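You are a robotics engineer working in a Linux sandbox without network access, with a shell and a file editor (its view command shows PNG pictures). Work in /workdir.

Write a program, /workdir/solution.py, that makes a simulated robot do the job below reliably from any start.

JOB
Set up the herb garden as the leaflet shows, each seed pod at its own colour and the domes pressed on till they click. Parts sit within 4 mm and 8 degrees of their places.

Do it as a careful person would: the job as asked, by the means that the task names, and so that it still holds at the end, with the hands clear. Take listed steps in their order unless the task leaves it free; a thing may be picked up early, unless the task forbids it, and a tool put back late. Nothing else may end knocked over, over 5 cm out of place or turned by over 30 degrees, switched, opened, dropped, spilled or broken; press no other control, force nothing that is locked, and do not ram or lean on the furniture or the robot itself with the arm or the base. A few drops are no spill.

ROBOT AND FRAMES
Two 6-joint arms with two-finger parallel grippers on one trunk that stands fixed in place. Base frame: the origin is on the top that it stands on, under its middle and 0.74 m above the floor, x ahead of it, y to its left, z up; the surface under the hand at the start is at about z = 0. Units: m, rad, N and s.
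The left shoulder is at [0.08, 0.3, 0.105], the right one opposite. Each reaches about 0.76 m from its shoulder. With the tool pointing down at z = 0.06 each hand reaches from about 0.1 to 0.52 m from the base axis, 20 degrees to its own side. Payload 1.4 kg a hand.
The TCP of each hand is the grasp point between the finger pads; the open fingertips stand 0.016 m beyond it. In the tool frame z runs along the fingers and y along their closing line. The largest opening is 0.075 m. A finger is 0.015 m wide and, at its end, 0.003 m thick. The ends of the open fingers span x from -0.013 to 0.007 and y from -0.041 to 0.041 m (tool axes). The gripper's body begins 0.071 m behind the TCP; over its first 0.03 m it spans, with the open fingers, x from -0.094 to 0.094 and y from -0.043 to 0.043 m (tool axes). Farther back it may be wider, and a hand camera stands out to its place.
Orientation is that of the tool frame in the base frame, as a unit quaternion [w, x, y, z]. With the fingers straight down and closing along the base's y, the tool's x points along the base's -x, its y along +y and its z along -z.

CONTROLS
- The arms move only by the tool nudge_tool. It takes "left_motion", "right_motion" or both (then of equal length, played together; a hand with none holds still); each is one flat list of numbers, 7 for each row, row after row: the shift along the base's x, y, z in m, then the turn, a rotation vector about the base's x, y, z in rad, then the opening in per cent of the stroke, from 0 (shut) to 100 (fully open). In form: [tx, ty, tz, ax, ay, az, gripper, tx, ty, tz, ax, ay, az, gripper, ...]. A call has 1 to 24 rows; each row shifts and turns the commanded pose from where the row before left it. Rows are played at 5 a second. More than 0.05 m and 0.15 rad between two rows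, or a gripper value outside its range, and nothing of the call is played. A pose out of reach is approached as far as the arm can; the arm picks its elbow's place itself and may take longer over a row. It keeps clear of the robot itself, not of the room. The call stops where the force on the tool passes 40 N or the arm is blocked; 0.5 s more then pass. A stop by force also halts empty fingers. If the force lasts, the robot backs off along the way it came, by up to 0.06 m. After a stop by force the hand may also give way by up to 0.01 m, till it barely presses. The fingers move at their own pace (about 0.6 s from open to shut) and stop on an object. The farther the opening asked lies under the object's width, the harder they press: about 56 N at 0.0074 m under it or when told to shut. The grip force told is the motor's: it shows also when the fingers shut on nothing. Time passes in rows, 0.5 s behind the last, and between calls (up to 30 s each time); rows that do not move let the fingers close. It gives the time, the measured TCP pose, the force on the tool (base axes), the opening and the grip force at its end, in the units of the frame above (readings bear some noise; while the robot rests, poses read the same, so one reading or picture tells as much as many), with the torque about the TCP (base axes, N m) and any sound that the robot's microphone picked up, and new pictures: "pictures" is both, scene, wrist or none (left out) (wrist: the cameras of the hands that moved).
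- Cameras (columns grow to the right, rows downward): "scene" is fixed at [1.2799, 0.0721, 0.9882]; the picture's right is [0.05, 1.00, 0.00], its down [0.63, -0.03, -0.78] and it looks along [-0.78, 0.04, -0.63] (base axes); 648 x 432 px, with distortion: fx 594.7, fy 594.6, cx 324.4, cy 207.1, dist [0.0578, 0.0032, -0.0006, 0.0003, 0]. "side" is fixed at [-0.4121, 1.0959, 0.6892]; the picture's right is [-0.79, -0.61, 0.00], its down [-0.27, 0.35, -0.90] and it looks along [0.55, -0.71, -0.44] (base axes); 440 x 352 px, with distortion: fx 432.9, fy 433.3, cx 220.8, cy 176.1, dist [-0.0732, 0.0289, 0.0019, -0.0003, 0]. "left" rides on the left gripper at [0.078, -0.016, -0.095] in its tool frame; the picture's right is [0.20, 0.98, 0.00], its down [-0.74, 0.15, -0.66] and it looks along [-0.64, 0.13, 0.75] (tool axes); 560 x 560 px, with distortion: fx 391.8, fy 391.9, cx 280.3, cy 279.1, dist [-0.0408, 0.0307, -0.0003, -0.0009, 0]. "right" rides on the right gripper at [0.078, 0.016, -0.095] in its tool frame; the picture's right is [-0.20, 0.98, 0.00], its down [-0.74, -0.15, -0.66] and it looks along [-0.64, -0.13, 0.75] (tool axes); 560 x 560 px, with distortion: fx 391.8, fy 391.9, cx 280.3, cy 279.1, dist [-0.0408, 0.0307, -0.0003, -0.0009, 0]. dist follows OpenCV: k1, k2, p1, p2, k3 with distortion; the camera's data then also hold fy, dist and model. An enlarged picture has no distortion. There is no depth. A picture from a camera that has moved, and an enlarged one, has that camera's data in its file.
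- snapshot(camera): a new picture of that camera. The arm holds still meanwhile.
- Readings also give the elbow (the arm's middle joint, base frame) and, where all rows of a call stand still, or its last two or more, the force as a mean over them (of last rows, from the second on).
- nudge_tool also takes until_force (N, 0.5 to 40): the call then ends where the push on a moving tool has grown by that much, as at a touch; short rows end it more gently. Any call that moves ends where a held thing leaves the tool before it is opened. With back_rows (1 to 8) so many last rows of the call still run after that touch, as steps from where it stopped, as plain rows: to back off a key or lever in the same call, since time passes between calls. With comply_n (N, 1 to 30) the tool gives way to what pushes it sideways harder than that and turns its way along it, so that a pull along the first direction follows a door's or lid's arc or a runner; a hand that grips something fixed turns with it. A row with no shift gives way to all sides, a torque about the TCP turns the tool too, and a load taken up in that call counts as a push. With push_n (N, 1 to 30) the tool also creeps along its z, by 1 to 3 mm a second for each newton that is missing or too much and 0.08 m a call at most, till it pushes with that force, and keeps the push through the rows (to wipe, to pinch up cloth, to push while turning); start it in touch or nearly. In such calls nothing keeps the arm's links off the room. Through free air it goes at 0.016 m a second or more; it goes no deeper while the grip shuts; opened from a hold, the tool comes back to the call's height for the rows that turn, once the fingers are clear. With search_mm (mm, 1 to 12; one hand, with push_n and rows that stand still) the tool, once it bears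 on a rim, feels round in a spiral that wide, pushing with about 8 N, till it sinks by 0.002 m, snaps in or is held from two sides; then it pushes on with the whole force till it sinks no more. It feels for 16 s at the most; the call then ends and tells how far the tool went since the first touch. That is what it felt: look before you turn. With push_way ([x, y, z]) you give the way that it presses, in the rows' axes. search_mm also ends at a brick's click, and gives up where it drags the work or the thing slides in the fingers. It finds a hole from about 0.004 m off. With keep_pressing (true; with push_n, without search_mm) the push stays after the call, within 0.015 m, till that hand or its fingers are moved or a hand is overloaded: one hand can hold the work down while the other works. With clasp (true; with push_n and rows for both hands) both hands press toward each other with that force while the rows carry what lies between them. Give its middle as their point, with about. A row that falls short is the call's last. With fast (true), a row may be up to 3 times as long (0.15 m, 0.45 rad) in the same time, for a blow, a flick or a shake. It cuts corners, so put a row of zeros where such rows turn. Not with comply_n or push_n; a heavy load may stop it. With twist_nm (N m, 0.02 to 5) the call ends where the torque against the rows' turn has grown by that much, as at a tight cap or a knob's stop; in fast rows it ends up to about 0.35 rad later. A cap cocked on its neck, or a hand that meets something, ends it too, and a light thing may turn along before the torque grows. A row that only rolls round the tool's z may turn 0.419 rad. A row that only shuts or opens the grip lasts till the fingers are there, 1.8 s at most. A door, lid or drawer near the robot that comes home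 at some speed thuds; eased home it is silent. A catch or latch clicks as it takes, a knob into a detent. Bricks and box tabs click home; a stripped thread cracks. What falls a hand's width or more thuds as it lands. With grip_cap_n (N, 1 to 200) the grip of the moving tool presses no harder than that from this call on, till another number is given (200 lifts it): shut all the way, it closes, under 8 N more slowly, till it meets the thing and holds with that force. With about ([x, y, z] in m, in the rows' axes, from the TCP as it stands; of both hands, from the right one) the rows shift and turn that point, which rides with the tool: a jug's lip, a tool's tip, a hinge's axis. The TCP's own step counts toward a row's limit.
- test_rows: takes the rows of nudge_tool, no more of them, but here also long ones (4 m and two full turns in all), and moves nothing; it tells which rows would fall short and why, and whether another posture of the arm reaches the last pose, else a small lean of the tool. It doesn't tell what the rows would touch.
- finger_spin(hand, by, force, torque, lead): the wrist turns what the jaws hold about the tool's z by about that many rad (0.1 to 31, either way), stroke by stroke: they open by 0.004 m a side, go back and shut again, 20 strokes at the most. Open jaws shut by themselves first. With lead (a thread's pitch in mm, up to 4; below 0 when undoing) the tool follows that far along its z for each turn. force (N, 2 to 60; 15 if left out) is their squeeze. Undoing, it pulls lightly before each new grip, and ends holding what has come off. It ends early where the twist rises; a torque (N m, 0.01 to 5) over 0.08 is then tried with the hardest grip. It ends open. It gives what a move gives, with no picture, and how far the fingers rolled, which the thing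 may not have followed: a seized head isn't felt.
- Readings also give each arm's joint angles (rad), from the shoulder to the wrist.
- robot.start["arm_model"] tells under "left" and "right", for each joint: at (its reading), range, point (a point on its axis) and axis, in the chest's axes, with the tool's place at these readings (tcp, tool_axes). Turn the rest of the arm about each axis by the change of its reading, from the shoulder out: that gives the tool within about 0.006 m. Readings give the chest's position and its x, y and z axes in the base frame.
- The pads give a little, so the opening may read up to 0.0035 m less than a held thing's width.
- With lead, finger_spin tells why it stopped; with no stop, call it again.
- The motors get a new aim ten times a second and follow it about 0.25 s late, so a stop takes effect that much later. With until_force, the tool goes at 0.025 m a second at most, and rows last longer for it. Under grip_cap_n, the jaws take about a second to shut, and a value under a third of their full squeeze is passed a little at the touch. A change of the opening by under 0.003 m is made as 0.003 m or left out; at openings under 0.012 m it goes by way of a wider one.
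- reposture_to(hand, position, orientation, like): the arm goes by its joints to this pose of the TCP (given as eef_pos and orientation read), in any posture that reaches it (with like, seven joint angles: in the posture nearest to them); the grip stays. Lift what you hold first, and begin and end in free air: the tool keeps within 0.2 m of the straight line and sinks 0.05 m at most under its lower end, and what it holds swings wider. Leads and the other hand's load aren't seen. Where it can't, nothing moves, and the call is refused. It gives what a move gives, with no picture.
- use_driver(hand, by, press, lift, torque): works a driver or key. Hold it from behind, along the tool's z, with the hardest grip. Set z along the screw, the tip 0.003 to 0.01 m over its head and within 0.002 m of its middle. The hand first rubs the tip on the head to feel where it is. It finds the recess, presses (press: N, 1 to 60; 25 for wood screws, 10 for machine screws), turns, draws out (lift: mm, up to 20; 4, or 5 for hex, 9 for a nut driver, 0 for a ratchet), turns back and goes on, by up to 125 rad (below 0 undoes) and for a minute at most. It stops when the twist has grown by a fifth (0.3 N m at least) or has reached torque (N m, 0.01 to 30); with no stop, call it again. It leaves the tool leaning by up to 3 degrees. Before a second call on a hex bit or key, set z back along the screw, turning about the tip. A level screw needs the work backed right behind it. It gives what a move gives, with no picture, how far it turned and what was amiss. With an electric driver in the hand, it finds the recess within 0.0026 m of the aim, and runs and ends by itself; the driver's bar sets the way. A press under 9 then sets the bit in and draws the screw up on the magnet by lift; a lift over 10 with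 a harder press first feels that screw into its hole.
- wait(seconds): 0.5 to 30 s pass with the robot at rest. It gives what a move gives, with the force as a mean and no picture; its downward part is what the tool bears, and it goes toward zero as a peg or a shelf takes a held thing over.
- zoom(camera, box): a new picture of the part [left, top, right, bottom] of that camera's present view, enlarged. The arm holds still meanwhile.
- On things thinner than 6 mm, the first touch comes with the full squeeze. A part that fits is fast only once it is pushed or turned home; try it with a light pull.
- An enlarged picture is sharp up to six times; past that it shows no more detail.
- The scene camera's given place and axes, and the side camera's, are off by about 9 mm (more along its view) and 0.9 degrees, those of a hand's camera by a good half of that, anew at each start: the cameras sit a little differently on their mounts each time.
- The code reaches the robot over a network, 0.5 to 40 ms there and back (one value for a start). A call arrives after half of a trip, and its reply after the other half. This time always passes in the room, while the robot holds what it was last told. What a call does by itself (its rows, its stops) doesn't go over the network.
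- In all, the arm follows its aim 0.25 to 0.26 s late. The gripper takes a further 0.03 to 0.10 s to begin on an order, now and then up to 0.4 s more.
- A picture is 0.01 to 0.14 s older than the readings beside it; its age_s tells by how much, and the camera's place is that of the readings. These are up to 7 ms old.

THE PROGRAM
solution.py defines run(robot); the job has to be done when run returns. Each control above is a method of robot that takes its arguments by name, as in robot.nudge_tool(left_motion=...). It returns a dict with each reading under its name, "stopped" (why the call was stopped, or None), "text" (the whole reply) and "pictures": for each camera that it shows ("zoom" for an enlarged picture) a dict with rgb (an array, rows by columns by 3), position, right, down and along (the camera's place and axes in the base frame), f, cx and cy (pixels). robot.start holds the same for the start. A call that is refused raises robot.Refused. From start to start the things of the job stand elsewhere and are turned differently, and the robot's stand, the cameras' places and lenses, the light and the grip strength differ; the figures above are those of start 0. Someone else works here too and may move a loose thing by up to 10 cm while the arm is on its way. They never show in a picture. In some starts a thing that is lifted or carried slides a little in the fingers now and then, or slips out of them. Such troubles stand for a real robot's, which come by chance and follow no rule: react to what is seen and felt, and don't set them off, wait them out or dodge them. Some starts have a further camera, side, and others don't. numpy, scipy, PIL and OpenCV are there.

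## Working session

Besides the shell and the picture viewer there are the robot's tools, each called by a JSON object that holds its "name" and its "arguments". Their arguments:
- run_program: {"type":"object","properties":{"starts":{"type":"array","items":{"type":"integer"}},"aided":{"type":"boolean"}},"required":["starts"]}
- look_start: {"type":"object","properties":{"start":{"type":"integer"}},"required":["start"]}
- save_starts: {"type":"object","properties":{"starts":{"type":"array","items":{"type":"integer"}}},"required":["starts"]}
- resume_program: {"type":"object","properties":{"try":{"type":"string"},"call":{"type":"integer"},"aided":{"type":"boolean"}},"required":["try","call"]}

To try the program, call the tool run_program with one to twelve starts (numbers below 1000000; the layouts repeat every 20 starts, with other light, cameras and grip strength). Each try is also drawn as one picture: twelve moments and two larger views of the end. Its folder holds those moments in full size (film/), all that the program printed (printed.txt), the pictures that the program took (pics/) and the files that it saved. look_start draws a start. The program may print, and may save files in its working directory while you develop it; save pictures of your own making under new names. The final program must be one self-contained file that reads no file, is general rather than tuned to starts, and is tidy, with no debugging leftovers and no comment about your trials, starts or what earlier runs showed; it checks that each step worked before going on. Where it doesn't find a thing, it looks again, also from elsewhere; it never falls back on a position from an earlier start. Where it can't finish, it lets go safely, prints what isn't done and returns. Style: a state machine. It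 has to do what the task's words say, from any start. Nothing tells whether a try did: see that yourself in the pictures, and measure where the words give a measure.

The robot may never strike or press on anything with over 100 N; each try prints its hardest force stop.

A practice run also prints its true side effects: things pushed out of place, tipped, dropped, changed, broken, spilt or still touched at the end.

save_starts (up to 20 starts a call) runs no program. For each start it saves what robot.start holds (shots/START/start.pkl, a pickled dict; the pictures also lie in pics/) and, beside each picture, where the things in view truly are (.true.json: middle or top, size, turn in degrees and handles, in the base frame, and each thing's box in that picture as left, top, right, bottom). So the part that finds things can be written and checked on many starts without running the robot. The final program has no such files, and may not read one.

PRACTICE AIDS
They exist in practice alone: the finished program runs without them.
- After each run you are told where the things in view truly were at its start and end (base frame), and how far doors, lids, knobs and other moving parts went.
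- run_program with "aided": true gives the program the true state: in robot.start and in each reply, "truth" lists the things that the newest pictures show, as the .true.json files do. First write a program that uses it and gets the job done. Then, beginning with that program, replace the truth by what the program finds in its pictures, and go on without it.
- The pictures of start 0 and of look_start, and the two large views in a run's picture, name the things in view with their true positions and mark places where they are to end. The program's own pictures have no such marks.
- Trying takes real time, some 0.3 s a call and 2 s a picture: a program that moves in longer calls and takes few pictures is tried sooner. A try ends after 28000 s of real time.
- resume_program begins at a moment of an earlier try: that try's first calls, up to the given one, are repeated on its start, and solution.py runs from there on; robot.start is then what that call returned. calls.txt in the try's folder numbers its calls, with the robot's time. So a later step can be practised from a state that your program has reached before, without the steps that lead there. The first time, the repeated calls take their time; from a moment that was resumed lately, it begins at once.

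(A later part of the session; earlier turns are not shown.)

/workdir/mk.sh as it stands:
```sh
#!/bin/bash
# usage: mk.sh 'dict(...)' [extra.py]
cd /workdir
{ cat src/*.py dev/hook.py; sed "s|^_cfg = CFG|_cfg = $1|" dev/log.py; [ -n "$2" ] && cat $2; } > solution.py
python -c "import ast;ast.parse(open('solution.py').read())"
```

```bash
cd /workdir; cat src/g_world.py; cat dev/hook.py dev/log.py
```

```text
# ----------------------------------------------------------------------------------------------
# Finding the things and keeping them in sight.

SURVEY_FLOOR = 0.16
WORK_AREA = np.array([0.12, -0.42, -2 * MM]), np.array([0.56, 0.7, 20 * MM])
OUTLOOKS = ((0.33, 0.47, 90), (0.36, 0.2, 0), (0.28, 0.11, -90), (0.36, -0.06, -60))    # x, y, roll for the left hand


class World:
    def __init__(self, robot):
        self.belief = Filter()
        self.rig = Rig(robot, self.belief)
        self.everything = [Thing(kind, spec.shape, Frame(self.belief, None, self.belief.add(np.eye(4), np.zeros(6))))
                           for kind, spec in KINDS.items() for _ in range(spec.count)]
        self.tank = next(thing for thing in self.everything if thing.kind == "tank")
        self.label_votes = np.zeros((len(POT_HOLES), len(POD_COLOURS)))

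    @property
    def things(self):
        """The things whose places are known."""
        return [thing for thing in self.everything if thing.found and (self.tank.found or not self.on_tank(thing))]

    def on_tank(self, thing):
        return thing.frame.hangs_on(self.tank.frame)

    def lose(self, thing):
        thing.frame.hang_on(None)
        thing.found = False

    def taken(self):
        return Solids([(thing.frame.pose(), thing.shape) for thing in self.things])

    def room(self, arm, without=None, floor=20 * MM):
        """The room that an arm has while the other one is parked."""
        other = self.rig.other(arm)
        return Room(arm, [thing for thing in self.things if thing is not without], other.placed_shapes(parking(other)), floor)

    def travel(self, arm, goal, **options):
        """Goes along a route; where a leg falls short, it makes up for that before the next one."""
        if margin(goal) < 0:
            raise Blocked
        legs = self.room(arm, **options).route(goal)
        for leg in legs:
            self.rig.sweep(arm, *leg)
            if leg is not legs[-1] and np.linalg.norm((arm.hand.pose() - arm.tool_at(leg[-1]))[:3, 3]) > 8 * MM:
                self.rig.sweep(arm, leg[-1])

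    def rise(self, arm, height):
        self.rig.sweep(arm, *self.room(arm).climb(arm.joints, height))

    def park(self, arm, **options):
        if np.abs(arm.joints - parking(arm)).max() > 5 * DEG:
            self.travel(arm, parking(arm), **options)

    def fit(self, view, things=None):
        things = self.things if things is None else things
        return Fit(self.belief, view, things, [thing for thing in self.things if thing not in things])

    def observe(self, view, *wanted):
        """Fits all things to a view. Wanted ones that fit poorly are also sought somewhat farther off."""
        before = self.belief.state()
        fit = self.fit(view)
        for thing, scale in itertools.product(wanted, (1, 2.2)):
            spec = KINDS[thing.kind]
            if fit.share(thing) and fit.support(thing) < spec.convincing:
                first = self.belief.state()
                self.belief.restore(before)
                self.belief.loosen(thing.frame.link, scale * spec.doubt(thing.frame.parent is not None))
                loosened, second = self.belief.state(), self.fit(view)
                if second.support(thing) > max(fit.support(thing) + 0.08, 0.9 * spec.convincing):
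                    fit, before = second, loosened
                else:
                    self.belief.restore(first)
        for thing, sight in fit.seen.items():
            if thing.kind == "deck":
                self.read_labels(sight)
        return fit

    def read_labels(self, sight):
        layers = DIRECTIONS + np.array([COLOUR_NAMES.index(colour) for colour in POD_COLOURS])
        for spot, pixel in zip(sight.spots_shown, sight.pixels[len(sight.shown):]):
            if sight.thing.shape.colours[spot] == "label":
                hole = np.abs(np.array(POT_HOLES)[:, 1] * MM - sight.thing.shape.spots[spot, 1]).argmin()
                self.label_votes[hole] += sight.view.evidence(layers, pixel, 1.0)

    def label_colours(self):
        """The colours of the deck's labels, hole by hole."""
        votes = self.label_votes / np.maximum(self.label_votes.sum(1, keepdims=True), 1)
        return [POD_COLOURS[k] for k in linear_sum_assignment(-votes)[1]]

    def calibrate(self, arm):
        """Finds how the hand's camera sits, from the fingers in its picture."""
        gripper = Thing("gripper", gripper_shape(arm.width), arm.hand)
        return bool(Fit(self.belief, self.rig.view(arm.name), [gripper]).seen)

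    def glance(self, arm, point, distance, roll, floor=SURVEY_FLOOR):
        """Points the hand's camera at a place and returns a list with the view, if it can get there."""
        q = self.room(arm, floor=floor).lookout(point, distance, roll)
        if q is None:
            return []
        self.park(self.rig.other(arm), floor=floor)
        self.travel(arm, q, floor=floor)
        return [self.rig.view(arm.name, keep=True)]

    def outlooks(self):
        return [(arm, np.array([x, y * arm.side, 0.03]), 0.36, roll * arm.side * DEG)
                for arm in self.rig.arms for x, y, roll in OUTLOOKS]

    def survey(self):
        """Looks the table over from above with both hands and finds what things these views show."""
        for arm in self.rig.arms:
            self.rise(arm, 0.22)
            self.rig.sweep(arm, parking(arm))
            self.calibrate(arm)
        views = [view for outlook in self.outlooks() for view in self.glance(*outlook)]
        for kind in KINDS:
            self.discover(kind, views, views)
        for view in views:
            self.rig.forget(view)

    def search(self, enough, near, hints):
        """Looks for the missing things, first around a place and then everywhere, until enough are found.

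        hints are rows of a thing, a frame and a pose in it where that thing may well be."""
        tops = [thing.points()[:, 2].max() for thing in self.everything if self.on_tank(thing) and not self.tank.found]
        floor = max([SURVEY_FLOOR] + tops)
        arms = sorted(self.rig.arms, key=lambda arm: np.linalg.norm(arm.foot.pose()[:3, 3] - near) + 0.2 * bool(arm.held))
        outlooks = [(arm, near, 0.3, RANDOM.choice((-60, 0, 60)) * DEG) for arm in (arms[0], *arms)]
        outlooks += sorted(self.outlooks(), key=lambda outlook: np.linalg.norm(outlook[1] - near))
        views = []
        try:
            for count, outlook in enumerate(outlooks):
                new = self.glance(*outlook, floor)
                views += new
                for view in new:
                    self.review(view)
                for thing, parent, local in hints:
                    if new and not thing.found:
                        self.adopt(thing, parent, local, new[0], views)
                for kind in KINDS:
                    self.discover(kind, new, views)
                    if count and not enough():
                        self.discover(kind, new, views, fallen=True)
                if views and enough():
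                    break
        finally:
            for view in views:
                self.rig.forget(view)

    def review(self, view):
        """Gives up the loose things that a view should show plainly and does not."""
        fit = self.observe(view)
        for thing in fit.missed:
            if thing.frame.parent is None and fit.share(thing) > 0.5:
                self.lose(thing)

    def discover(self, kind, scanned, views, fallen=False):
        """Scans some views for the missing things of a kind, and takes up those that all views bear out."""
        spec, taken = KINDS[kind], self.taken()
        missing = [thing for thing in self.everything if thing.kind == kind and not thing.found]
        if not missing:
            return
        found = []
        for view, (rest, low, high) in itertools.product(scanned, self.haunts(kind, fallen)):
            scan = Scan(spec.shape, view, rest, spec.headings if abs(rest[2, 2]) > 0.99 else 2 * np.pi)
            found += [(score, inverse(view.camera.pose()) @ place, view, rest, (low[2] + high[2]) / 2)
                      for score, place in scan.best(low, high, taken, 2 + len(missing))]
        for _, seen, view, *resting in sorted(found, key=lambda item: -item[0])[:6 + 3 * len(missing)]:
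            middle = apply(view.camera.pose() @ seen, spec.shape.extent()[0])
            if missing and self.taken().distance(middle[None])[0] > 4 * MM and self.adopt(missing[0], view.camera, seen, view, views, resting):
                missing.pop(0)

    def haunts(self, kind, fallen):
        """Rows of an attitude in which a kind of thing may rest and two corners of where it may do so."""
        spec, (low, high) = KINDS[kind], np.array(WORK_AREA)
        if spec.large:
            low[2] = high[2] = 0 if kind == "tank" else 12 * MM
        if not fallen:
            return [(np.eye(4), low, high)]
        rows = [(rest, low, high) for rest in spec.rests()]
        for deck in self.things:
            if deck.kind == "deck" and self.on_tank(deck) and not spec.large:
                corners = deck.points().min(0), deck.points().max(0)
                corners[0][2], corners[1][2] = deck.frame.pose()[2, 3] + np.array([2, 12]) * MM
                rows += [(rest, *corners) for rest in (np.eye(4), *spec.rests())]
        return rows

    def adopt(self, thing, parent, local, first, views, resting=None):
        """Takes a thing up at a pose in some frame, if a first view and then the others bear that out.

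        resting is its attitude and the height of what it rests on."""
        belief, spec, frame, before = self.belief, KINDS[thing.kind], thing.frame, self.belief.state()
        frame.put(parent, local, spread(7 if resting else 3, (3, 3, 4 if spec.headings else 0.1)))
        frame.hang_on(None)
        if resting:
            rest, height = resting
            place = frame.pose() @ inverse(rest)
            level = pose((*place[:2, 3], height), rot(Z, heading(place))) @ rest
            tilt = 0.4 if rest[2, 2] > 0.99 else 3
            frame.pin(None, level, spread((99, 99, 0.5 if thing is self.tank else 7), (tilt, tilt, 99)), rest)
        thing.found, evidence = True, []
        for view in sorted(views, key=lambda view: view is not first):
            fit = self.fit(view, [thing])
            if view is first and fit.support(thing) < spec.convincing:
                break
            evidence.append(fit.share(thing) * np.array([1, fit.support(thing), fit.tint(thing)]))
        share, support, tint = sum(evidence, np.zeros(3))
        thing.found = share > 0.35 and support > 0.7 * spec.convincing * share and tint > 0.2 * share
        if not thing.found:
            belief.restore(before)
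        return thing.found




# ===== development hooks =====
import pickle, sys, types, time, os
np.set_printoptions(precision=1, suppress=True, linewidth=190)
U6 = np.array([1e3] * 3 + [57.3] * 3)
_m = sys.modules['sol'] = types.ModuleType('sol')
for _k, _v in list(globals().items()):
    if isinstance(_v, type) and _v.__module__ == Rig.__module__ and _k != 'Rig':
        setattr(_m, _k, _v); _v.__module__ = 'sol'
_m.Rig = Rig; Rig.__module__ = 'sol'
View.__getstate__ = lambda s: {**s.__dict__, 'maps': {}, 'tones': None, 'covered': None, 'rgb': s.rgb if s.camera else s.rgb.shape}
def _setstate(s, d):
    s.__dict__.update(d); s.rgb = np.zeros(s.rgb, np.uint8) if isinstance(s.rgb, tuple) else s.rgb; View.__init__(s, dict(rgb=s.rgb, f=s.focal[0], fy=s.focal[1], cx=s.centre[0], cy=s.centre[1], dist=s.distortion), s.camera, s.robot_solids)
View.__setstate__ = _setstate
Rig.__getstate__ = lambda s: {**s.__dict__, 'robot': None, 'reply': {k: v for k, v in s.reply.items() if k != 'pictures'}}
class Spy:
    def __init__(s, robot, n=0): s.r, s.n, s.start, s.Refused = robot, n, robot.start, robot.Refused
    def __getattr__(s, name):
        def call(**kw):
            r = getattr(s.r, name)(**kw); s.n += 1
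            if name not in ('snapshot', 'zoom'):
                extra = [l for l in r['text'].split('\n') if not l.startswith(('left_', 'right_', 'time', 'chest')) and 'joints allow' not in l]
                if extra or r['stopped']: print('   !!', s.n, r['stopped'], extra, {k: v for k, v in r.items() if not k.startswith(('left_', 'right_', 'time', 'chest', 'text', 'pictures', 'stopped', 'truth')) and 'joints allow' not in k})
            return r
        return call
# ===== logging wrapper =====
import json
_cfg = CFG
def _hm(T): return np.r_[T[:3, 3] * 1e3, rotvec(T[:3, :3]) / DEG]
def _rep(fit, wanted=()):
    return ' '.join(f"{'' if g is fit.seen else '!'}{t.kind.split()[0]}:{s.support()[0]*100:.0f}/{s.share*10:.0f}{'' if s.support()[1] > .3 else 'c%.0f' % (s.support()[1]*100)}" for g in (fit.seen, fit.missed) for t, s in g.items() if t in wanted or not wanted)
def _draw(fit):
    im = fit.view.rgb.copy()
    for group, c in ((fit.seen, (0, 255, 0)), (fit.missed, (255, 0, 0))):
        for s in group.values():
            for u, n in zip(s.pixels, s.normals):
                t = n[::-1] * [1, -1] * 1.2; cv2.line(im, tuple(((u - t) * 16).round().astype(int)), tuple(((u + t) * 16).round().astype(int)), c, 1, cv2.LINE_AA, 4)
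    return im[::-1, ::-1] if im.shape[0] == im.shape[1] else im
_out = open('log.txt', 'w', buffering=1)
_print = print
def P(*a): _print(' '.join(' '.join(map(str, a)).split()), file=_out)
def print(*a, **k): P(*a); _print(*a, **k)
class Spy2(Spy):
    def __getattr__(s, name):
        def call(**kw):
            try: r = getattr(s.r, name)(**kw)
            except s.Refused as e: P('REFUSED', name, e); raise
            s.n += 1
            if r.get('truth'): s.__dict__['truth'] = r['truth']
            extra = [l for l in r['text'].split('\n') if l and not l.startswith(('left_', 'right_', 'time', 'chest')) and 'joints allow' not in l and 'stops so far' not in l]
            if name not in ('snapshot', 'zoom'):
                opts = {k: v for k, v in kw.items() if not k.endswith('motion')}
                a = 'left' if 'left_motion' in kw else 'right'
                if extra or r['stopped'] or opts: P('#%d' % s.n, ' '.join(f'{k[:6]}={v}' for k, v in opts.items() if k != 'push_way'), ('!! ' if extra else '') + ' '.join(extra)[:160], 'F', np.array(r[a + '_wrist_force']).round().astype(int), 'w %.1f g %.0f' % (r[a + '_width'] * 1e3, r[a + '_grip_force']), 'z %.1f' % (r[a + '_eef_pos'][2] * 1e3))
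            elif r.get('heard'): P('#%d' % s.n, '!! heard', r['heard'])
            return r
        return call
_observe = World.observe
def _obs(self, view, *wanted):
    fit = _observe(self, view, *wanted); j = _job[0]; n = self.rig.robot.n; msg = ''
    try:
        if j.part and j.part in self.things and j.plan and j.step and j.step.base and wanted:
            hand = inverse(j.arm.hand.pose()) @ j.part.frame.pose() @ j.plan.tool
            seat = inverse(j.target()) @ j.part.frame.pose()
            msg = 'hand ' + str(_hm(hand)) + (' seat ' + str(_hm(seat)) if np.hypot(*seat[:2, 3]) < .03 else '')
    except Exception as e: msg = repr(e)
    P('@%d' % n, _rep(fit, wanted), msg)
    if _cfg.get('draw'): cv2.imwrite(f'o{n:04d}.jpg', _draw(fit)[:, :, ::-1], [cv2.IMWRITE_JPEG_QUALITY, 85])
    return fit
World.observe = _obs
_adopt = World.adopt
def _ad(self, thing, parent, local, first, views, resting=None):
    r = _adopt(self, thing, parent, local, first, views, resting)
    if r and _job[0].steps[0].part:
        P('adopt', thing.kind, 'scan' if resting else 'hint', _hm(thing.frame.pose()).round())
        if _cfg.get('draw'):
            st = self.belief.state(); cv2.imwrite(f'a{self.rig.robot.n:04d}_{thing.kind[:4]}.jpg', _draw(self.fit(first, [thing]))[:, :, ::-1]); self.belief.restore(st)
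    return r
World.adopt = _ad
_settle = Rig.settle
def _set(self, arm, tool, onward, point, tolerance):
    F = Rig.follow; ms = []
    def f(s, *a, **k):
        r = F(s, *a, **k); ms.append(np.linalg.norm(np.cross(apply(arm.hand.pose(), point) - apply(tool, point), onward)) * 1e3); return r
    Rig.follow = f
    try: _settle(self, arm, tool, onward, point, tolerance)
    finally: Rig.follow = F; P('settle', np.array(ms))
Rig.settle = _set
_send = Rig.send; _mot = open('mot.txt', 'w', buffering=1)
def _sd(self, arm, commands, **o):
    q0, c0 = arm.joints, arm.command
    try: return _send(self, arm, commands, **o)
    finally: _print(json.dumps(dict(n=self.robot.n, arm=arm.name, by=' '.join(sys._getframe(k).f_code.co_name for k in (3, 4)), o=list(o), q0=q0.round(5).tolist(), c0=c0.round(5).tolist(), c=np.round(commands, 5).tolist(), q=arm.joints.round(5).tolist(), way=arm.way.tolist(), F=arm.force.tolist(), held=arm.held and arm.held.kind, stop=bool(self.reply['stopped']))), file=_mot)
Rig.send = _sd
_job = [None]
def run(robot):
    if _cfg.get('load'):
        job, state, n = pickle.load(open(_cfg['load'], 'rb')); job.rig.robot = Spy2(robot, n); state = State[state]
        for a, b in zip(job.steps, leaflet()): a.seat = b.seat
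        for t in job.world.everything: t.shape = KINDS[t.kind].shape
        for a in job.rig.arms: q = a.joints; a.read(robot.start); a.command = a.command + a.joints - q
    else:
        job, state = Job(Spy2(robot)), State.SURVEY
    if _cfg.get('only'): job.steps = [s for s in job.steps if s.kind in _cfg['only']]
    _job[0] = job; t0 = time.time()
    if 'extra' in globals() and extra(job): return
    while state is not State.DONE:
        n = job.rig.robot.n
        P(f"{state.name} n={n} t={job.rig.reply['time']:.0f} {job.step.kind if state is not State.CHOOSE else ''}", f'!! {type(job.trouble).__name__} {[a.kind for a in job.trouble.args if isinstance(a, Thing)]}' if state is State.RECOVER else '')
        if state.name in _cfg.get('save', ('CHOOSE',)):
            tr, job.trouble = job.trouble, job.trouble and type(job.trouble)(*job.trouble.args)
            pickle.dump((job, state.name, n), open(f'j{n:04d}_{state.name}.pkl', 'wb'))
        if _cfg.get('stop') and state is State.CHOOSE and sum(s.part is not None for s in job.steps) >= _cfg['stop']: state = State.FINISH
        if _cfg.get('limit') and job.step.tries >= _cfg['limit']: state = State.FINISH
        before = state; state = job.advance(state)
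        if before is State.SURVEY: P(' | '.join(f"{t.kind} {np.r_[t.frame.pose()[:3, 3] * 1e3, heading(t.frame.pose()) / DEG].round().astype(int)}" for t in job.world.things))
        if state is State.REACH:
            a, b = job.part.frame.pose() @ job.plan.tool, job.plan.goal @ job.plan.tool
            P(f"plan {job.arm.name} {'' if job.base else 'STAGE'} cost {job.plan.cost:.1f} tilt {np.arccos(-a[2,2])/DEG:.0f} az {np.arctan2(-a[1,0],-a[0,0])/DEG:.0f}>{np.arctan2(-b[1,0],-b[0,0])/DEG:.0f} {job.plan.grip.point} from {(job.origin[:3,3]*1e3).round()}")
    P('labels', job.world.label_votes.round().astype(int).tolist())
    P('real', round(time.time() - t0))
```

```bash
cd /workdir; cat src/h_job.py; cat dev/lib.py dev/t.py dev/show.py dev/sub.py
```

```text
# ----------------------------------------------------------------------------------------------
# The job.

MOST_TRIES = 12
SEAT_HEIGHT = 3 * MM
CLICK_FORCES = (10, 16, 21, 26)


class State(Enum):
    SURVEY = auto()     # find the things
    CHOOSE = auto()     # take the leaflet's next step and plan it
    FIND = auto()       # look for what is missing
    REACH = auto()      # bring the fingers round the part
    GRASP = auto()      # shut them and lift
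    CARRY = auto()      # take the part over its seat
    ALIGN = auto()      # line it up
    INSERT = auto()     # lower it home
    RELEASE = auto()    # let go and back off
    CHECK = auto()      # see whether it sits
    PRESS = auto()      # push it home from above
    RECOVER = auto()    # get clear after a trouble
    FINISH = auto()     # clear the hands and tell what is not done
    DONE = auto()


@dataclass(eq=False)
class Step:
    """One part of the leaflet: it goes to a seat on the part of an earlier step."""
    kind: str
    base: "Step" = None
    seat: tuple = (0, 0, 0)
    label: int = None         # a pod goes by the colour of this label
    part: Thing = None        # once it sits
    tries: int = 0

    def local(self):
        return pose(np.array(self.seat) * MM)

    def place(self):
        return self.base.part.frame.pose() @ self.local()


def leaflet():
    tank = Step("tank")
    deck = Step("deck", tank, (0, 0, 66))
    pots = [Step("pot", deck, (*hole, -36.3)) for hole in POT_HOLES]
    post = Step("post", tank, (*SOCKET, 60))
    return [tank, Step("pump", tank, (*CRADLE, 7)), deck, Step("gauge", deck, (*GAUGE_HOLE, -44.2)), *pots,
            *(Step("pod", pot, (0, 0, 4), label) for label, pot in enumerate(pots)),
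            *(Step("dome", pot, (0, 0, 46.3)) for pot in pots), post, Step("lamp", post, (0, 0, 130))]


def shows_grille(sight, side):
    """Whether a long face of the pump shows the bars of its grille."""
    across = np.linspace(-13, 13, 53)
    points = np.array([[(15 * side, y, z) for y in across] for z in (10, 14, 18)]) * MM
    light = cv2.remap(sight.view.tones[..., 0], sight.pixels_of(points).astype(np.float32), None, cv2.INTER_LINEAR).mean(0)
    return abs((light - light.mean()) @ np.exp(2j * np.pi * across / 4.1)) / len(across) > 0.015


class Job:
    def __init__(self, robot):
        self.world = World(robot)
        self.rig, self.belief = self.world.rig, self.world.belief
        self.steps = leaflet()
        self.step, self.arm = self.steps[0], self.rig.arms[0]
        self.part = self.plan = self.origin = self.trouble = None
        self.base = self.goal = None    # the part is on its way to this pose on this thing, or on the table
        self.clicks_before = self.pushes = 0
        self.free_spots = []

    def run(self):
        state = State.SURVEY
        while state is not State.DONE:
            state = self.advance(state)

    def advance(self, state):
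        try:
            return getattr(self, state.name.lower())()
        except Trouble as trouble:
            self.trouble = trouble
            self.step.tries += 1
            return State.RECOVER if self.step.tries < MOST_TRIES + 4 else State.FINISH

    # What the states share.

    @property
    def spec(self):
        return KINDS[self.step.kind]

    def loose_parts(self):
        used = [step.part for step in self.steps]
        return [thing for thing in self.world.things if thing.kind == self.step.kind and thing not in used]

    def all_at_hand(self):
        return self.world.tank.found and bool(self.loose_parts())

    def target(self):
        return self.base.frame.pose() @ self.goal if self.base else self.goal

    def grasping(self, distance):
        return backed(self.part.frame.pose() @ self.plan.tool, distance)

    def seating(self, height):
        """The tool's pose with the held part at a height over its goal."""
        return self.target() @ pose(height * Z) @ inverse(self.part.frame.link.value) if self.base else (
            raised(self.goal, height) @ inverse(self.part.frame.link.value))

    def misfit(self, part):
        """How far a part lies to the side of its seat, how far above it, and how far it is turned."""
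        offset = inverse(self.step.place()) @ part.frame.pose()
        turn = abs(heading(offset)) if self.spec.headings else 0.0
        turn = min(turn, np.pi - turn) if self.spec.reversible else turn
        return np.linalg.norm(apply(offset, self.spec.depth * MM * Z)[:2]), offset[2, 3], max(lean(offset), turn)

    def over_seat(self, part):
        aside, height, turn = self.misfit(part)
        return aside < 5 * MM and turn < 7 * DEG and -5 * MM < height < (self.spec.depth + 2) * MM

    def unsettle(self, thing, shift_mm, turn_deg):
        """Allows for a thing having been pushed a little."""
        spin = turn_deg if KINDS[thing.kind].headings else 0
        self.belief.loosen(thing.frame.link, spread(shift_mm, (turn_deg, turn_deg, spin)))

    def look(self):
        """Takes a picture, which has to show the part and, near its seat, something of the garden."""
        near = self.base and np.linalg.norm((self.target() - self.part.frame.pose())[:2, 3]) < 40 * MM
        fit = self.world.observe(self.rig.view(self.arm.name), self.part, *([self.world.tank, self.base] if near else []))
        if near and not any(self.world.on_tank(thing) for thing in fit.seen if thing is not self.part):
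            raise Unseen(self.world.tank)
        if self.part not in fit.seen:
            raise Unseen(self.part)
        return fit

    def servo(self, goal, onward, point, tolerance):
        """Looks and corrects until a point of the tool is in line with its goal. Returns by how much it is still off."""
        for count in itertools.count():
            self.look()
            tool, hand = goal(), self.arm.hand.pose()
            miss = apply(hand, point) - apply(tool, point)
            aside, askew = np.linalg.norm(np.cross(miss, onward)), np.linalg.norm(rotvec((inverse(tool) @ hand)[:3, :3]))
            if count == 3 or (aside < tolerance * (1 + count / 4) and abs(miss @ onward) < 3 * MM and askew < 1.2 * DEG):
                return aside
            self.rig.settle(self.arm, tool, onward, point, 0.7 * tolerance)

    def put_back(self):
        self.base, self.goal = None, self.origin
        return State.CARRY

    # The states.

    def survey(self):
        self.world.survey()
        return State.CHOOSE

    def choose(self):
        step = next((step for step in self.steps if step.part is None), None)
        if step is None or step.tries >= MOST_TRIES:
            return State.FINISH
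        if step is not self.step:
            self.step, self.part, self.clicks_before = step, None, self.rig.clicks
        if step.label is not None:
            step.kind = self.world.label_colours()[step.label] + " pod"
        step.tries += 1
        if not self.all_at_hand():
            return State.FIND
        if step.base is None:
            step.part = self.world.tank
            return State.CHOOSE
        place, hover, whim = step.place(), self.spec.hover * MM, 0.0 if step.tries < 3 else 1.0
        parts = sorted(self.loose_parts(), key=lambda thing: np.linalg.norm((thing.frame.pose() - place)[:3, 3]))
        if parts[0].frame.parent is None and self.over_seat(parts[0]):
            self.part, self.base, self.goal, self.pushes = parts[0], step.base.part, step.local(), 0
            self.part.frame.hang_on(self.base.frame)
            return State.CHECK
        for self.base, self.part in itertools.product((step.base.part, None), parts):
            start = self.origin = self.part.frame.pose()
            rooms = [self.world.room(arm, self.part, self.part.points()[:, 2].min()) for arm in self.rig.arms]
            if self.base:
                self.plan = plan_transfer(rooms, self.spec, start, place, hover, whim)
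            else:
                here = apply(start, np.array(self.spec.grips[0].point) * MM * [1, 1, 0])
                self.plan = plan_staging(rooms, self.spec, start, place, hover, [here] if self.spec.flat else self.free_spots[-4:])
            if self.plan:
                self.arm, self.pushes = self.plan.arm, 0
                self.goal = inverse(self.base.frame.pose()) @ self.plan.goal if self.base else self.plan.goal
                return State.REACH
        step.tries += 3
        return State.FIND

    def find(self):
        lost = self.part if self.world.tank.found else self.world.tank
        near = lost.middle() if lost and lost.middle()[0] > WORK_AREA[0][0] else np.mean(WORK_AREA, 0)
        hints = []
        if self.part and self.origin is not None and self.world.tank.found:
            hints = [(self.part, None, self.origin), (self.part, self.step.base.part.frame, self.step.local())]
        self.world.search(self.all_at_hand, near * [1, 1, 0.5], hints)
        if not self.all_at_hand():
            self.step.tries += 3
        if self.arm.held:
            return State.CARRY if self.world.tank.found else self.put_back()
        return State.CHOOSE

    def reach(self):
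        arm, part = self.arm, self.part
        self.world.park(self.rig.other(arm))
        arm.opening = self.plan.grip.width * MM + PLAY
        self.world.travel(arm, arm.joints_for(self.grasping(STANDOFF)))
        sight = self.look().seen[part]
        facing = unit(inverse(sight.relative())[:3, 3])[0]
        if part.kind == "pump" and abs(facing) > 0.3 and shows_grille(sight, np.sign(facing)) != (facing < 0):
            part.frame.link.value = part.frame.link.value @ pose(rotation=rot(Z, np.pi))
        moved = log(inverse(self.origin) @ part.frame.pose())
        if np.linalg.norm(moved[:3]) > 20 * MM or np.linalg.norm(moved[3:]) > 12 * DEG:
            return State.CHOOSE
        onward = self.grasping(0)[:3, 2]
        self.servo(lambda: self.grasping(STANDOFF), onward, PAD, 3 * MM)
        self.rig.glide(arm, self.grasping(0))
        if self.servo(lambda: self.grasping(0), onward, PAD, 2 * MM) > 4.5 * MM:
            raise Blocked
        return State.GRASP

    def grasp(self):
        arm, part, width = self.arm, self.part, self.plan.grip.width * MM
        self.origin = part.frame.pose()
        part.frame.hang_on(arm.hand)
        self.rig.open_to(arm, 0, self.spec.squeeze)
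        self.unsettle(part, 1.5, 1.5)
        self.look()
        pads = apply(inverse(self.grasping(0)) @ arm.hand.pose(), PAD) - PAD
        if not width - 4.5 * MM < arm.width < width + 1.5 * MM or np.linalg.norm(pads) > 6.5 * MM:
            raise Blocked
        arm.held, arm.least_width = part, min(0.6 * arm.width, arm.width - 3 * MM)
        if self.spec.flat and not self.spec.large and self.step.tries == 1:
            self.free_spots.append(self.origin[:3, 3])
        self.rig.withdraw(arm, raised(arm.hand.pose(), LIFT))
        self.unsettle(part, 0.7, 1.5)
        self.look()
        return State.CARRY

    def carry(self):
        arm = self.arm
        if self.step.tries >= MOST_TRIES and self.base:
            return self.put_back()
        for turn in np.array([0, 15, -15, 30, -30, 60, -60, 180]) * DEG:
            self.goal = self.goal @ pose(rotation=rot(Z, turn))
            if self.spec.turnable(turn) and min(margin(arm.joints_for(self.seating(h))) for h in (0, self.plan.hover)) > 0.02:
                break
            self.goal = self.goal @ pose(rotation=rot(Z, -turn))
        else:
            if self.base:
                return self.put_back()
        self.world.park(self.rig.other(arm))
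        self.world.travel(arm, arm.joints_for(self.seating(self.plan.hover)))
        self.unsettle(self.part, 0.5, 1)
        return State.ALIGN

    def align(self):
        entry = self.spec.depth * MM + 5 * MM if self.base or self.goal is self.origin else 6 * MM
        point = self.part.frame.link.value[:3, 3]
        self.servo(lambda: self.seating(max(self.plan.hover, entry)), -Z, point, 2.5 * MM)
        self.rig.glide(self.arm, self.seating(entry))
        self.unsettle(self.part, 0.3, 0.3)
        self.servo(lambda: self.seating(entry), -Z, point, 0.9 * MM)
        return State.INSERT

    def insert(self):
        arm, spec, part = self.arm, self.spec, self.part
        self.rig.glide(arm, self.seating(2 * MM), step=4 * MM, until_force=12)
        self.rig.press(arm, spec.push)
        self.unsettle(part, 0.7, 1)
        if not self.base:
            return State.RELEASE
        if not KINDS[self.base.kind].large:
            self.unsettle(self.base, (1, 1, 0), 0.5)
        self.look()
        if self.misfit(part)[1] < SEAT_HEIGHT or (spec.clicks and self.over_seat(part)):
            return State.RELEASE
        self.rig.press(arm, spec.push + 3, 1, search_mm=4)
        self.unsettle(part, 1, 1.5)
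        self.look()
        if self.misfit(part)[1] < SEAT_HEIGHT or (self.step.tries > 2 and self.over_seat(part)):
            return State.RELEASE
        self.step.tries += 1
        self.rig.ease(arm)
        self.rig.withdraw(arm, raised(arm.hand.pose(), spec.depth * MM + 10 * MM - self.misfit(part)[1]))
        self.unsettle(part, 1, 1.5)
        return State.ALIGN if self.step.tries < MOST_TRIES else self.put_back()

    def release(self):
        self.rig.ease(self.arm)
        self.let_go(self.base)
        return State.CHECK

    def let_go(self, base):
        arm, part = self.arm, self.part
        arm.held = None
        part.frame.hang_on(base and base.frame)
        self.unsettle(part, 1, 1.5)
        self.rig.open_to(arm, self.plan.grip.width * MM + PLAY)
        self.rig.withdraw(arm, backed(arm.hand.pose(), STANDOFF))

    def check(self):
        step, part = self.step, self.part
        self.look()
        if not self.base:
            return State.CHOOSE
        if not self.over_seat(part) or (self.misfit(part)[1] > SEAT_HEIGHT and not self.spec.clicks):
            self.unsettle(part, 1.5, 2)
            for view in self.world.glance(self.arm, part.middle(), 0.2, RANDOM.choice((-60, 60)) * DEG, 0.1):
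                self.world.observe(view, part)
                self.rig.forget(view)
        home = self.rig.clicks > self.clicks_before if self.spec.clicks else self.misfit(part)[1] < SEAT_HEIGHT
        if home and (self.over_seat(part) or self.spec.clicks):
            step.part = part
            part.frame.pin(self.base.frame, self.seated(), spread((2, 2, 1), (2, 2, 99)))
            return State.CHOOSE
        return State.PRESS if self.over_seat(part) and self.pushes < 2 else State.CHOOSE

    def seated(self):
        """The pose in its base's frame that the part has when it sits just so."""
        return self.step.local() @ pose(rotation=rot(Z, heading(self.part.frame.link.value)))

    def press(self):
        part, clicks = self.part, self.rig.clicks
        top = np.array(self.spec.top) * MM
        self.pushes += 1
        self.arm, rotation = plan_press([self.world.room(arm) for arm in self.rig.arms], apply(part.frame.pose(), top))
        arm = self.arm

        def over(height):
            return pose(apply(part.frame.pose(), top) + height * Z, rotation) @ pose(-FINGERTIP)

        self.world.park(self.rig.other(arm))
        self.world.travel(arm, arm.joints_for(over(25 * MM)))
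        self.rig.open_to(arm, 0, 10)
        self.servo(lambda: over(10 * MM), -Z, FINGERTIP, 1.5 * MM)
        self.rig.glide(arm, over(2 * MM), until_force=12)
        for force in CLICK_FORCES if self.spec.clicks else (self.spec.push + 4,):
            self.rig.press(arm, force)
            if self.rig.clicks > clicks or np.linalg.norm((over(0) - arm.hand.pose())[:2, 3]) > 6 * MM:
                break
        self.rig.ease(arm)
        self.rig.withdraw(arm, raised(arm.hand.pose(), 25 * MM))
        self.unsettle(part, (1, 1, 3), 2)
        return State.CHECK

    def recover(self):
        arm, part, trouble = self.arm, self.part, self.trouble
        if isinstance(trouble, Slipped):
            arm = next((arm for arm in self.rig.arms if arm.held), arm)
            arm.held = None
            self.world.lose(part)
        elif isinstance(trouble, Unseen) and trouble.args[0] is arm.held:
            self.unsettle(part, 4, 6)
            return State.RELEASE if self.part.points()[:, 2].min() < 20 * MM or not self.base else self.put_back()
        self.rig.ease(arm)
        if part and part.frame.parent is arm.hand and not arm.held:
            self.let_go(None)
        elif arm.opening and not arm.held:
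            self.rig.withdraw(arm, backed(arm.hand.pose(), STANDOFF / 2))
        self.world.rise(arm, max(arm.hand.pose()[2, 3] + 40 * MM, 0.2))
        if isinstance(trouble, Unseen):
            self.world.lose(trouble.args[0])
        return State.FIND

    def finish(self):
        for arm in self.rig.arms:
            with contextlib.suppress(Trouble):
                if arm.held:
                    self.rig.glide(arm, raised(arm.hand.pose(), -arm.held.points()[:, 2].min()), until_force=8)
                    self.rig.ease(arm)
                    self.let_go(None)
            with contextlib.suppress(Trouble):
                self.world.park(arm)
        left = [step.kind for step in self.steps if step.part is None]
        print("Not done: " + ", ".join(left) if left else "The herb garden is set up.")
        return State.DONE


def run(robot):
    Job(robot).run()
import sys,glob,pickle,json,time
sys.path.insert(0,'/workdir/dev')
from sheet import sheet
for _f in sorted(glob.glob('/workdir/src/*.py')): exec(compile(open(_f).read(),_f,'exec'))
exec(open('/workdir/dev/hook.py').read())
def drawfit(fit,scale=1,flip=None):
    im=cv2.resize(fit.view.rgb,None,fx=scale,fy=scale,interpolation=cv2.INTER_CUBIC)
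    for group,c in((fit.seen,(0,255,0)),(fit.missed,(255,0,0))):
        for s in group.values():
            for u,n in zip((s.pixels+.5)*scale-.5,s.normals):
                t=n[::-1]*[1,-1]*1.5; cv2.line(im,tuple(((u-t)*16).round().astype(int)),tuple(((u+t)*16).round().astype(int)),c,1,cv2.LINE_AA,4)
    return im[::-1,::-1] if (im.shape[0]==im.shape[1] if flip is None else flip) else im
def report(fit):
    return ' '.join(f"{'' if g is fit.seen else '!'}{t.kind.split()[0]}:{s.support()[0]:.2f}/{s.support()[1]:.1f}/{s.share:.1f}" for g in(fit.seen,fit.missed) for t,s in g.items())
def xyzh(T): return np.r_[T[:3,3]*1e3,heading(T)/DEG].round().astype(int)
class Fake:
    def __init__(s,start): s.start=pickle.load(open(f'/workdir/shots/{start}/start.pkl','rb'))
exec(open('/workdir/dev/lib.py').read())
import fit0
P=lambda *a: pose(np.array(a)*MM)
def built(st,upto):
    job=Job(Fake(st)); w=job.world; cols=iter(['purple','pink','green','yellow'])
    for a in w.rig.arms: a.chain.joints=parking(a)
    for n,T in fit0.world(st):
        if n=='tray': continue
        if n=='pod': n=next(cols)+' pod'
        t=next(t for t in w.everything if t.kind==n and not t.found); t.found=True; t.frame.link.value=T
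    for s in job.steps:
        job.step=s
        if s.label is not None: s.kind=POD_COLOURS[s.label]+' pod'
        if s.kind==upto: return job
        p=job.loose_parts()[0]; s.part=p
        if s.kind=='dome': job.free_spots.append(p.frame.pose()[:3,3])
        if s.base: p.frame.put(s.base.part.frame,s.local(),np.zeros(6))
def show(job):
    a,b=job.part.frame.pose()@job.plan.tool,job.plan.goal@job.plan.tool
    return f"{job.arm.name[0]}{'' if job.base else ' STAGE'} c{job.plan.cost:.1f} t{np.arccos(-a[2,2])/DEG:.0f} az {np.arctan2(-a[1,0],-a[0,0])/DEG:.0f}>{np.arctan2(-b[1,0],-b[0,0])/DEG:.0f} h{job.plan.grip.point[2]}"
if __name__=='__main__':
  for st in range(20):
    out=[]
    for k in ('post','lamp'):
        job=built(st,k); t0=time.time(); r=job.choose(); out.append(show(job) if r is State.REACH else 'NONE')
        if r is State.REACH and not job.base:
            job.part.frame.link.value=job.goal; job.choose(); out.append('then '+show(job))
        out.append('%.0fs |'%(time.time()-t0))
    print(st,xyzh(job.world.tank.frame.pose()),*out)
import sys,cv2,glob
sys.path.insert(0,'/workdir/dev')
from sheet import sheet
run=sys.argv[1]; ims=[]
for n in sys.argv[2].split(','):
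    im=cv2.imread(f'/workdir/runs/{run}/o{int(n):04d}.jpg')[:,:,::-1].copy(); cv2.putText(im,n,(5,20),0,.6,(255,255,0),2); ims.append(im)
sheet(ims,int(sys.argv[3]) if len(sys.argv)>3 else 3,scale=float(sys.argv[4]) if len(sys.argv)>4 else 1)
def sub(f,a,b,n=1):
    f=f if '/' in f else next(p for p in __import__('glob').glob('/workdir/src/*.py') if p.split('/')[-1].startswith(f))
    s=open(f).read(); assert s.count(a)>=1,(f,a); assert n==0 or s.count(a)==1,('many',f,a); open(f,'w').write(s.replace(a,b))
def between(f,a,b,new):
    f=f if '/' in f else next(p for p in __import__('glob').glob('/workdir/src/*.py') if p.split('/')[-1].startswith(f))
    s=open(f).read(); i=s.index(a); j=s.index(b,i+1) if b else len(s); open(f,'w').write(s[:i]+new+s[j:])
```

```bash
cd /workdir; ./mk.sh "dict(draw=1,save=('CHOOSE','REACH','INSERT'),limit=6)"
```

```text
(no output)
```

{"name": "run_program", "arguments": {"starts": [3]}}

```text
start 3: the program ran to its end; ended at 922 s after 553 calls; force stops 0; side effects: none; picture: runs/019_start3/film.png
truly, at the start (base frame, m): herb garden tank middle [0.33, 0.153, 0.053], turned -92.0 degrees; water pump middle [0.463, -0.06, 0.043], turned -90.0 degrees; growing deck middle [0.317, 0.369, 0.03], turned 1.0 degrees; water gauge middle [0.463, -0.15, 0.039], turned -90.0 degrees; net pot middle [0.385, -0.042, 0.033], turned -90.0 degrees; basil seed pod middle [0.309, -0.166, 0.036], turned -90.0 degrees; net pot middle [0.385, -0.104, 0.033], turned -90.0 degrees; thyme seed pod middle [0.309, -0.042, 0.036], turned -90.0 degrees; net pot middle [0.385, -0.166, 0.033], turned -90.0 degrees; dill seed pod middle [0.309, -0.228, 0.036], turned -90.0 degrees; net pot middle [0.385, -0.228, 0.033],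 turned -90.0 degrees; chive seed pod middle [0.309, -0.104, 0.036], turned -90.0 degrees; lamp post middle [0.463, -0.228, 0.077], turned -90.0 degrees; grow lamp middle [0.316, 0.503, 0.033], turned -179.0 degrees; pod dome middle [0.235, -0.042, 0.037], turned -90.0 degrees; pod dome middle [0.235, -0.104, 0.037], turned -90.0 degrees
truly, at the end (base frame, m): herb garden tank middle [0.33, 0.153, 0.053], turned -92.0 degrees; water pump middle [0.346, 0.216, 0.036], turned -92.0 degrees; growing deck middle [0.316, 0.153, 0.08], turned -92.0 degrees; water gauge middle [0.344, 0.068, 0.057], turned -126.0 degrees; net pot middle [0.303, 0.25, 0.059], turned -93.0 degrees; basil seed pod middle [0.304, 0.25, 0.066], turned -53.0 degrees; net pot middle [0.31, 0.192, 0.084], turned -84.0 degrees; thyme seed pod middle [0.316, 0.196, 0.087], turned -84.0 degrees; net pot middle [0.298, 0.121, 0.059], turned -79.0 degrees; dill seed pod middle [0.298, 0.121, 0.066], turned -47.0 degrees; net pot middle [0.295, 0.058, 0.059], turned -37.0 degrees; chive seed pod middle [0.295, 0.059, 0.066], turned -81.0 degrees; lamp post middle [0.463, -0.228, 0.077], turned -90.0 degrees; grow lamp middle [0.316, 0.503, 0.033], turned -179.0 degrees; pod dome middle [0.303, 0.25, 0.097], turned -33.0 degrees; pod dome middle [0.195, 0.232, 0.024], turned -125.0 degrees
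Not done: dome, dome, dome, post, lamp
```

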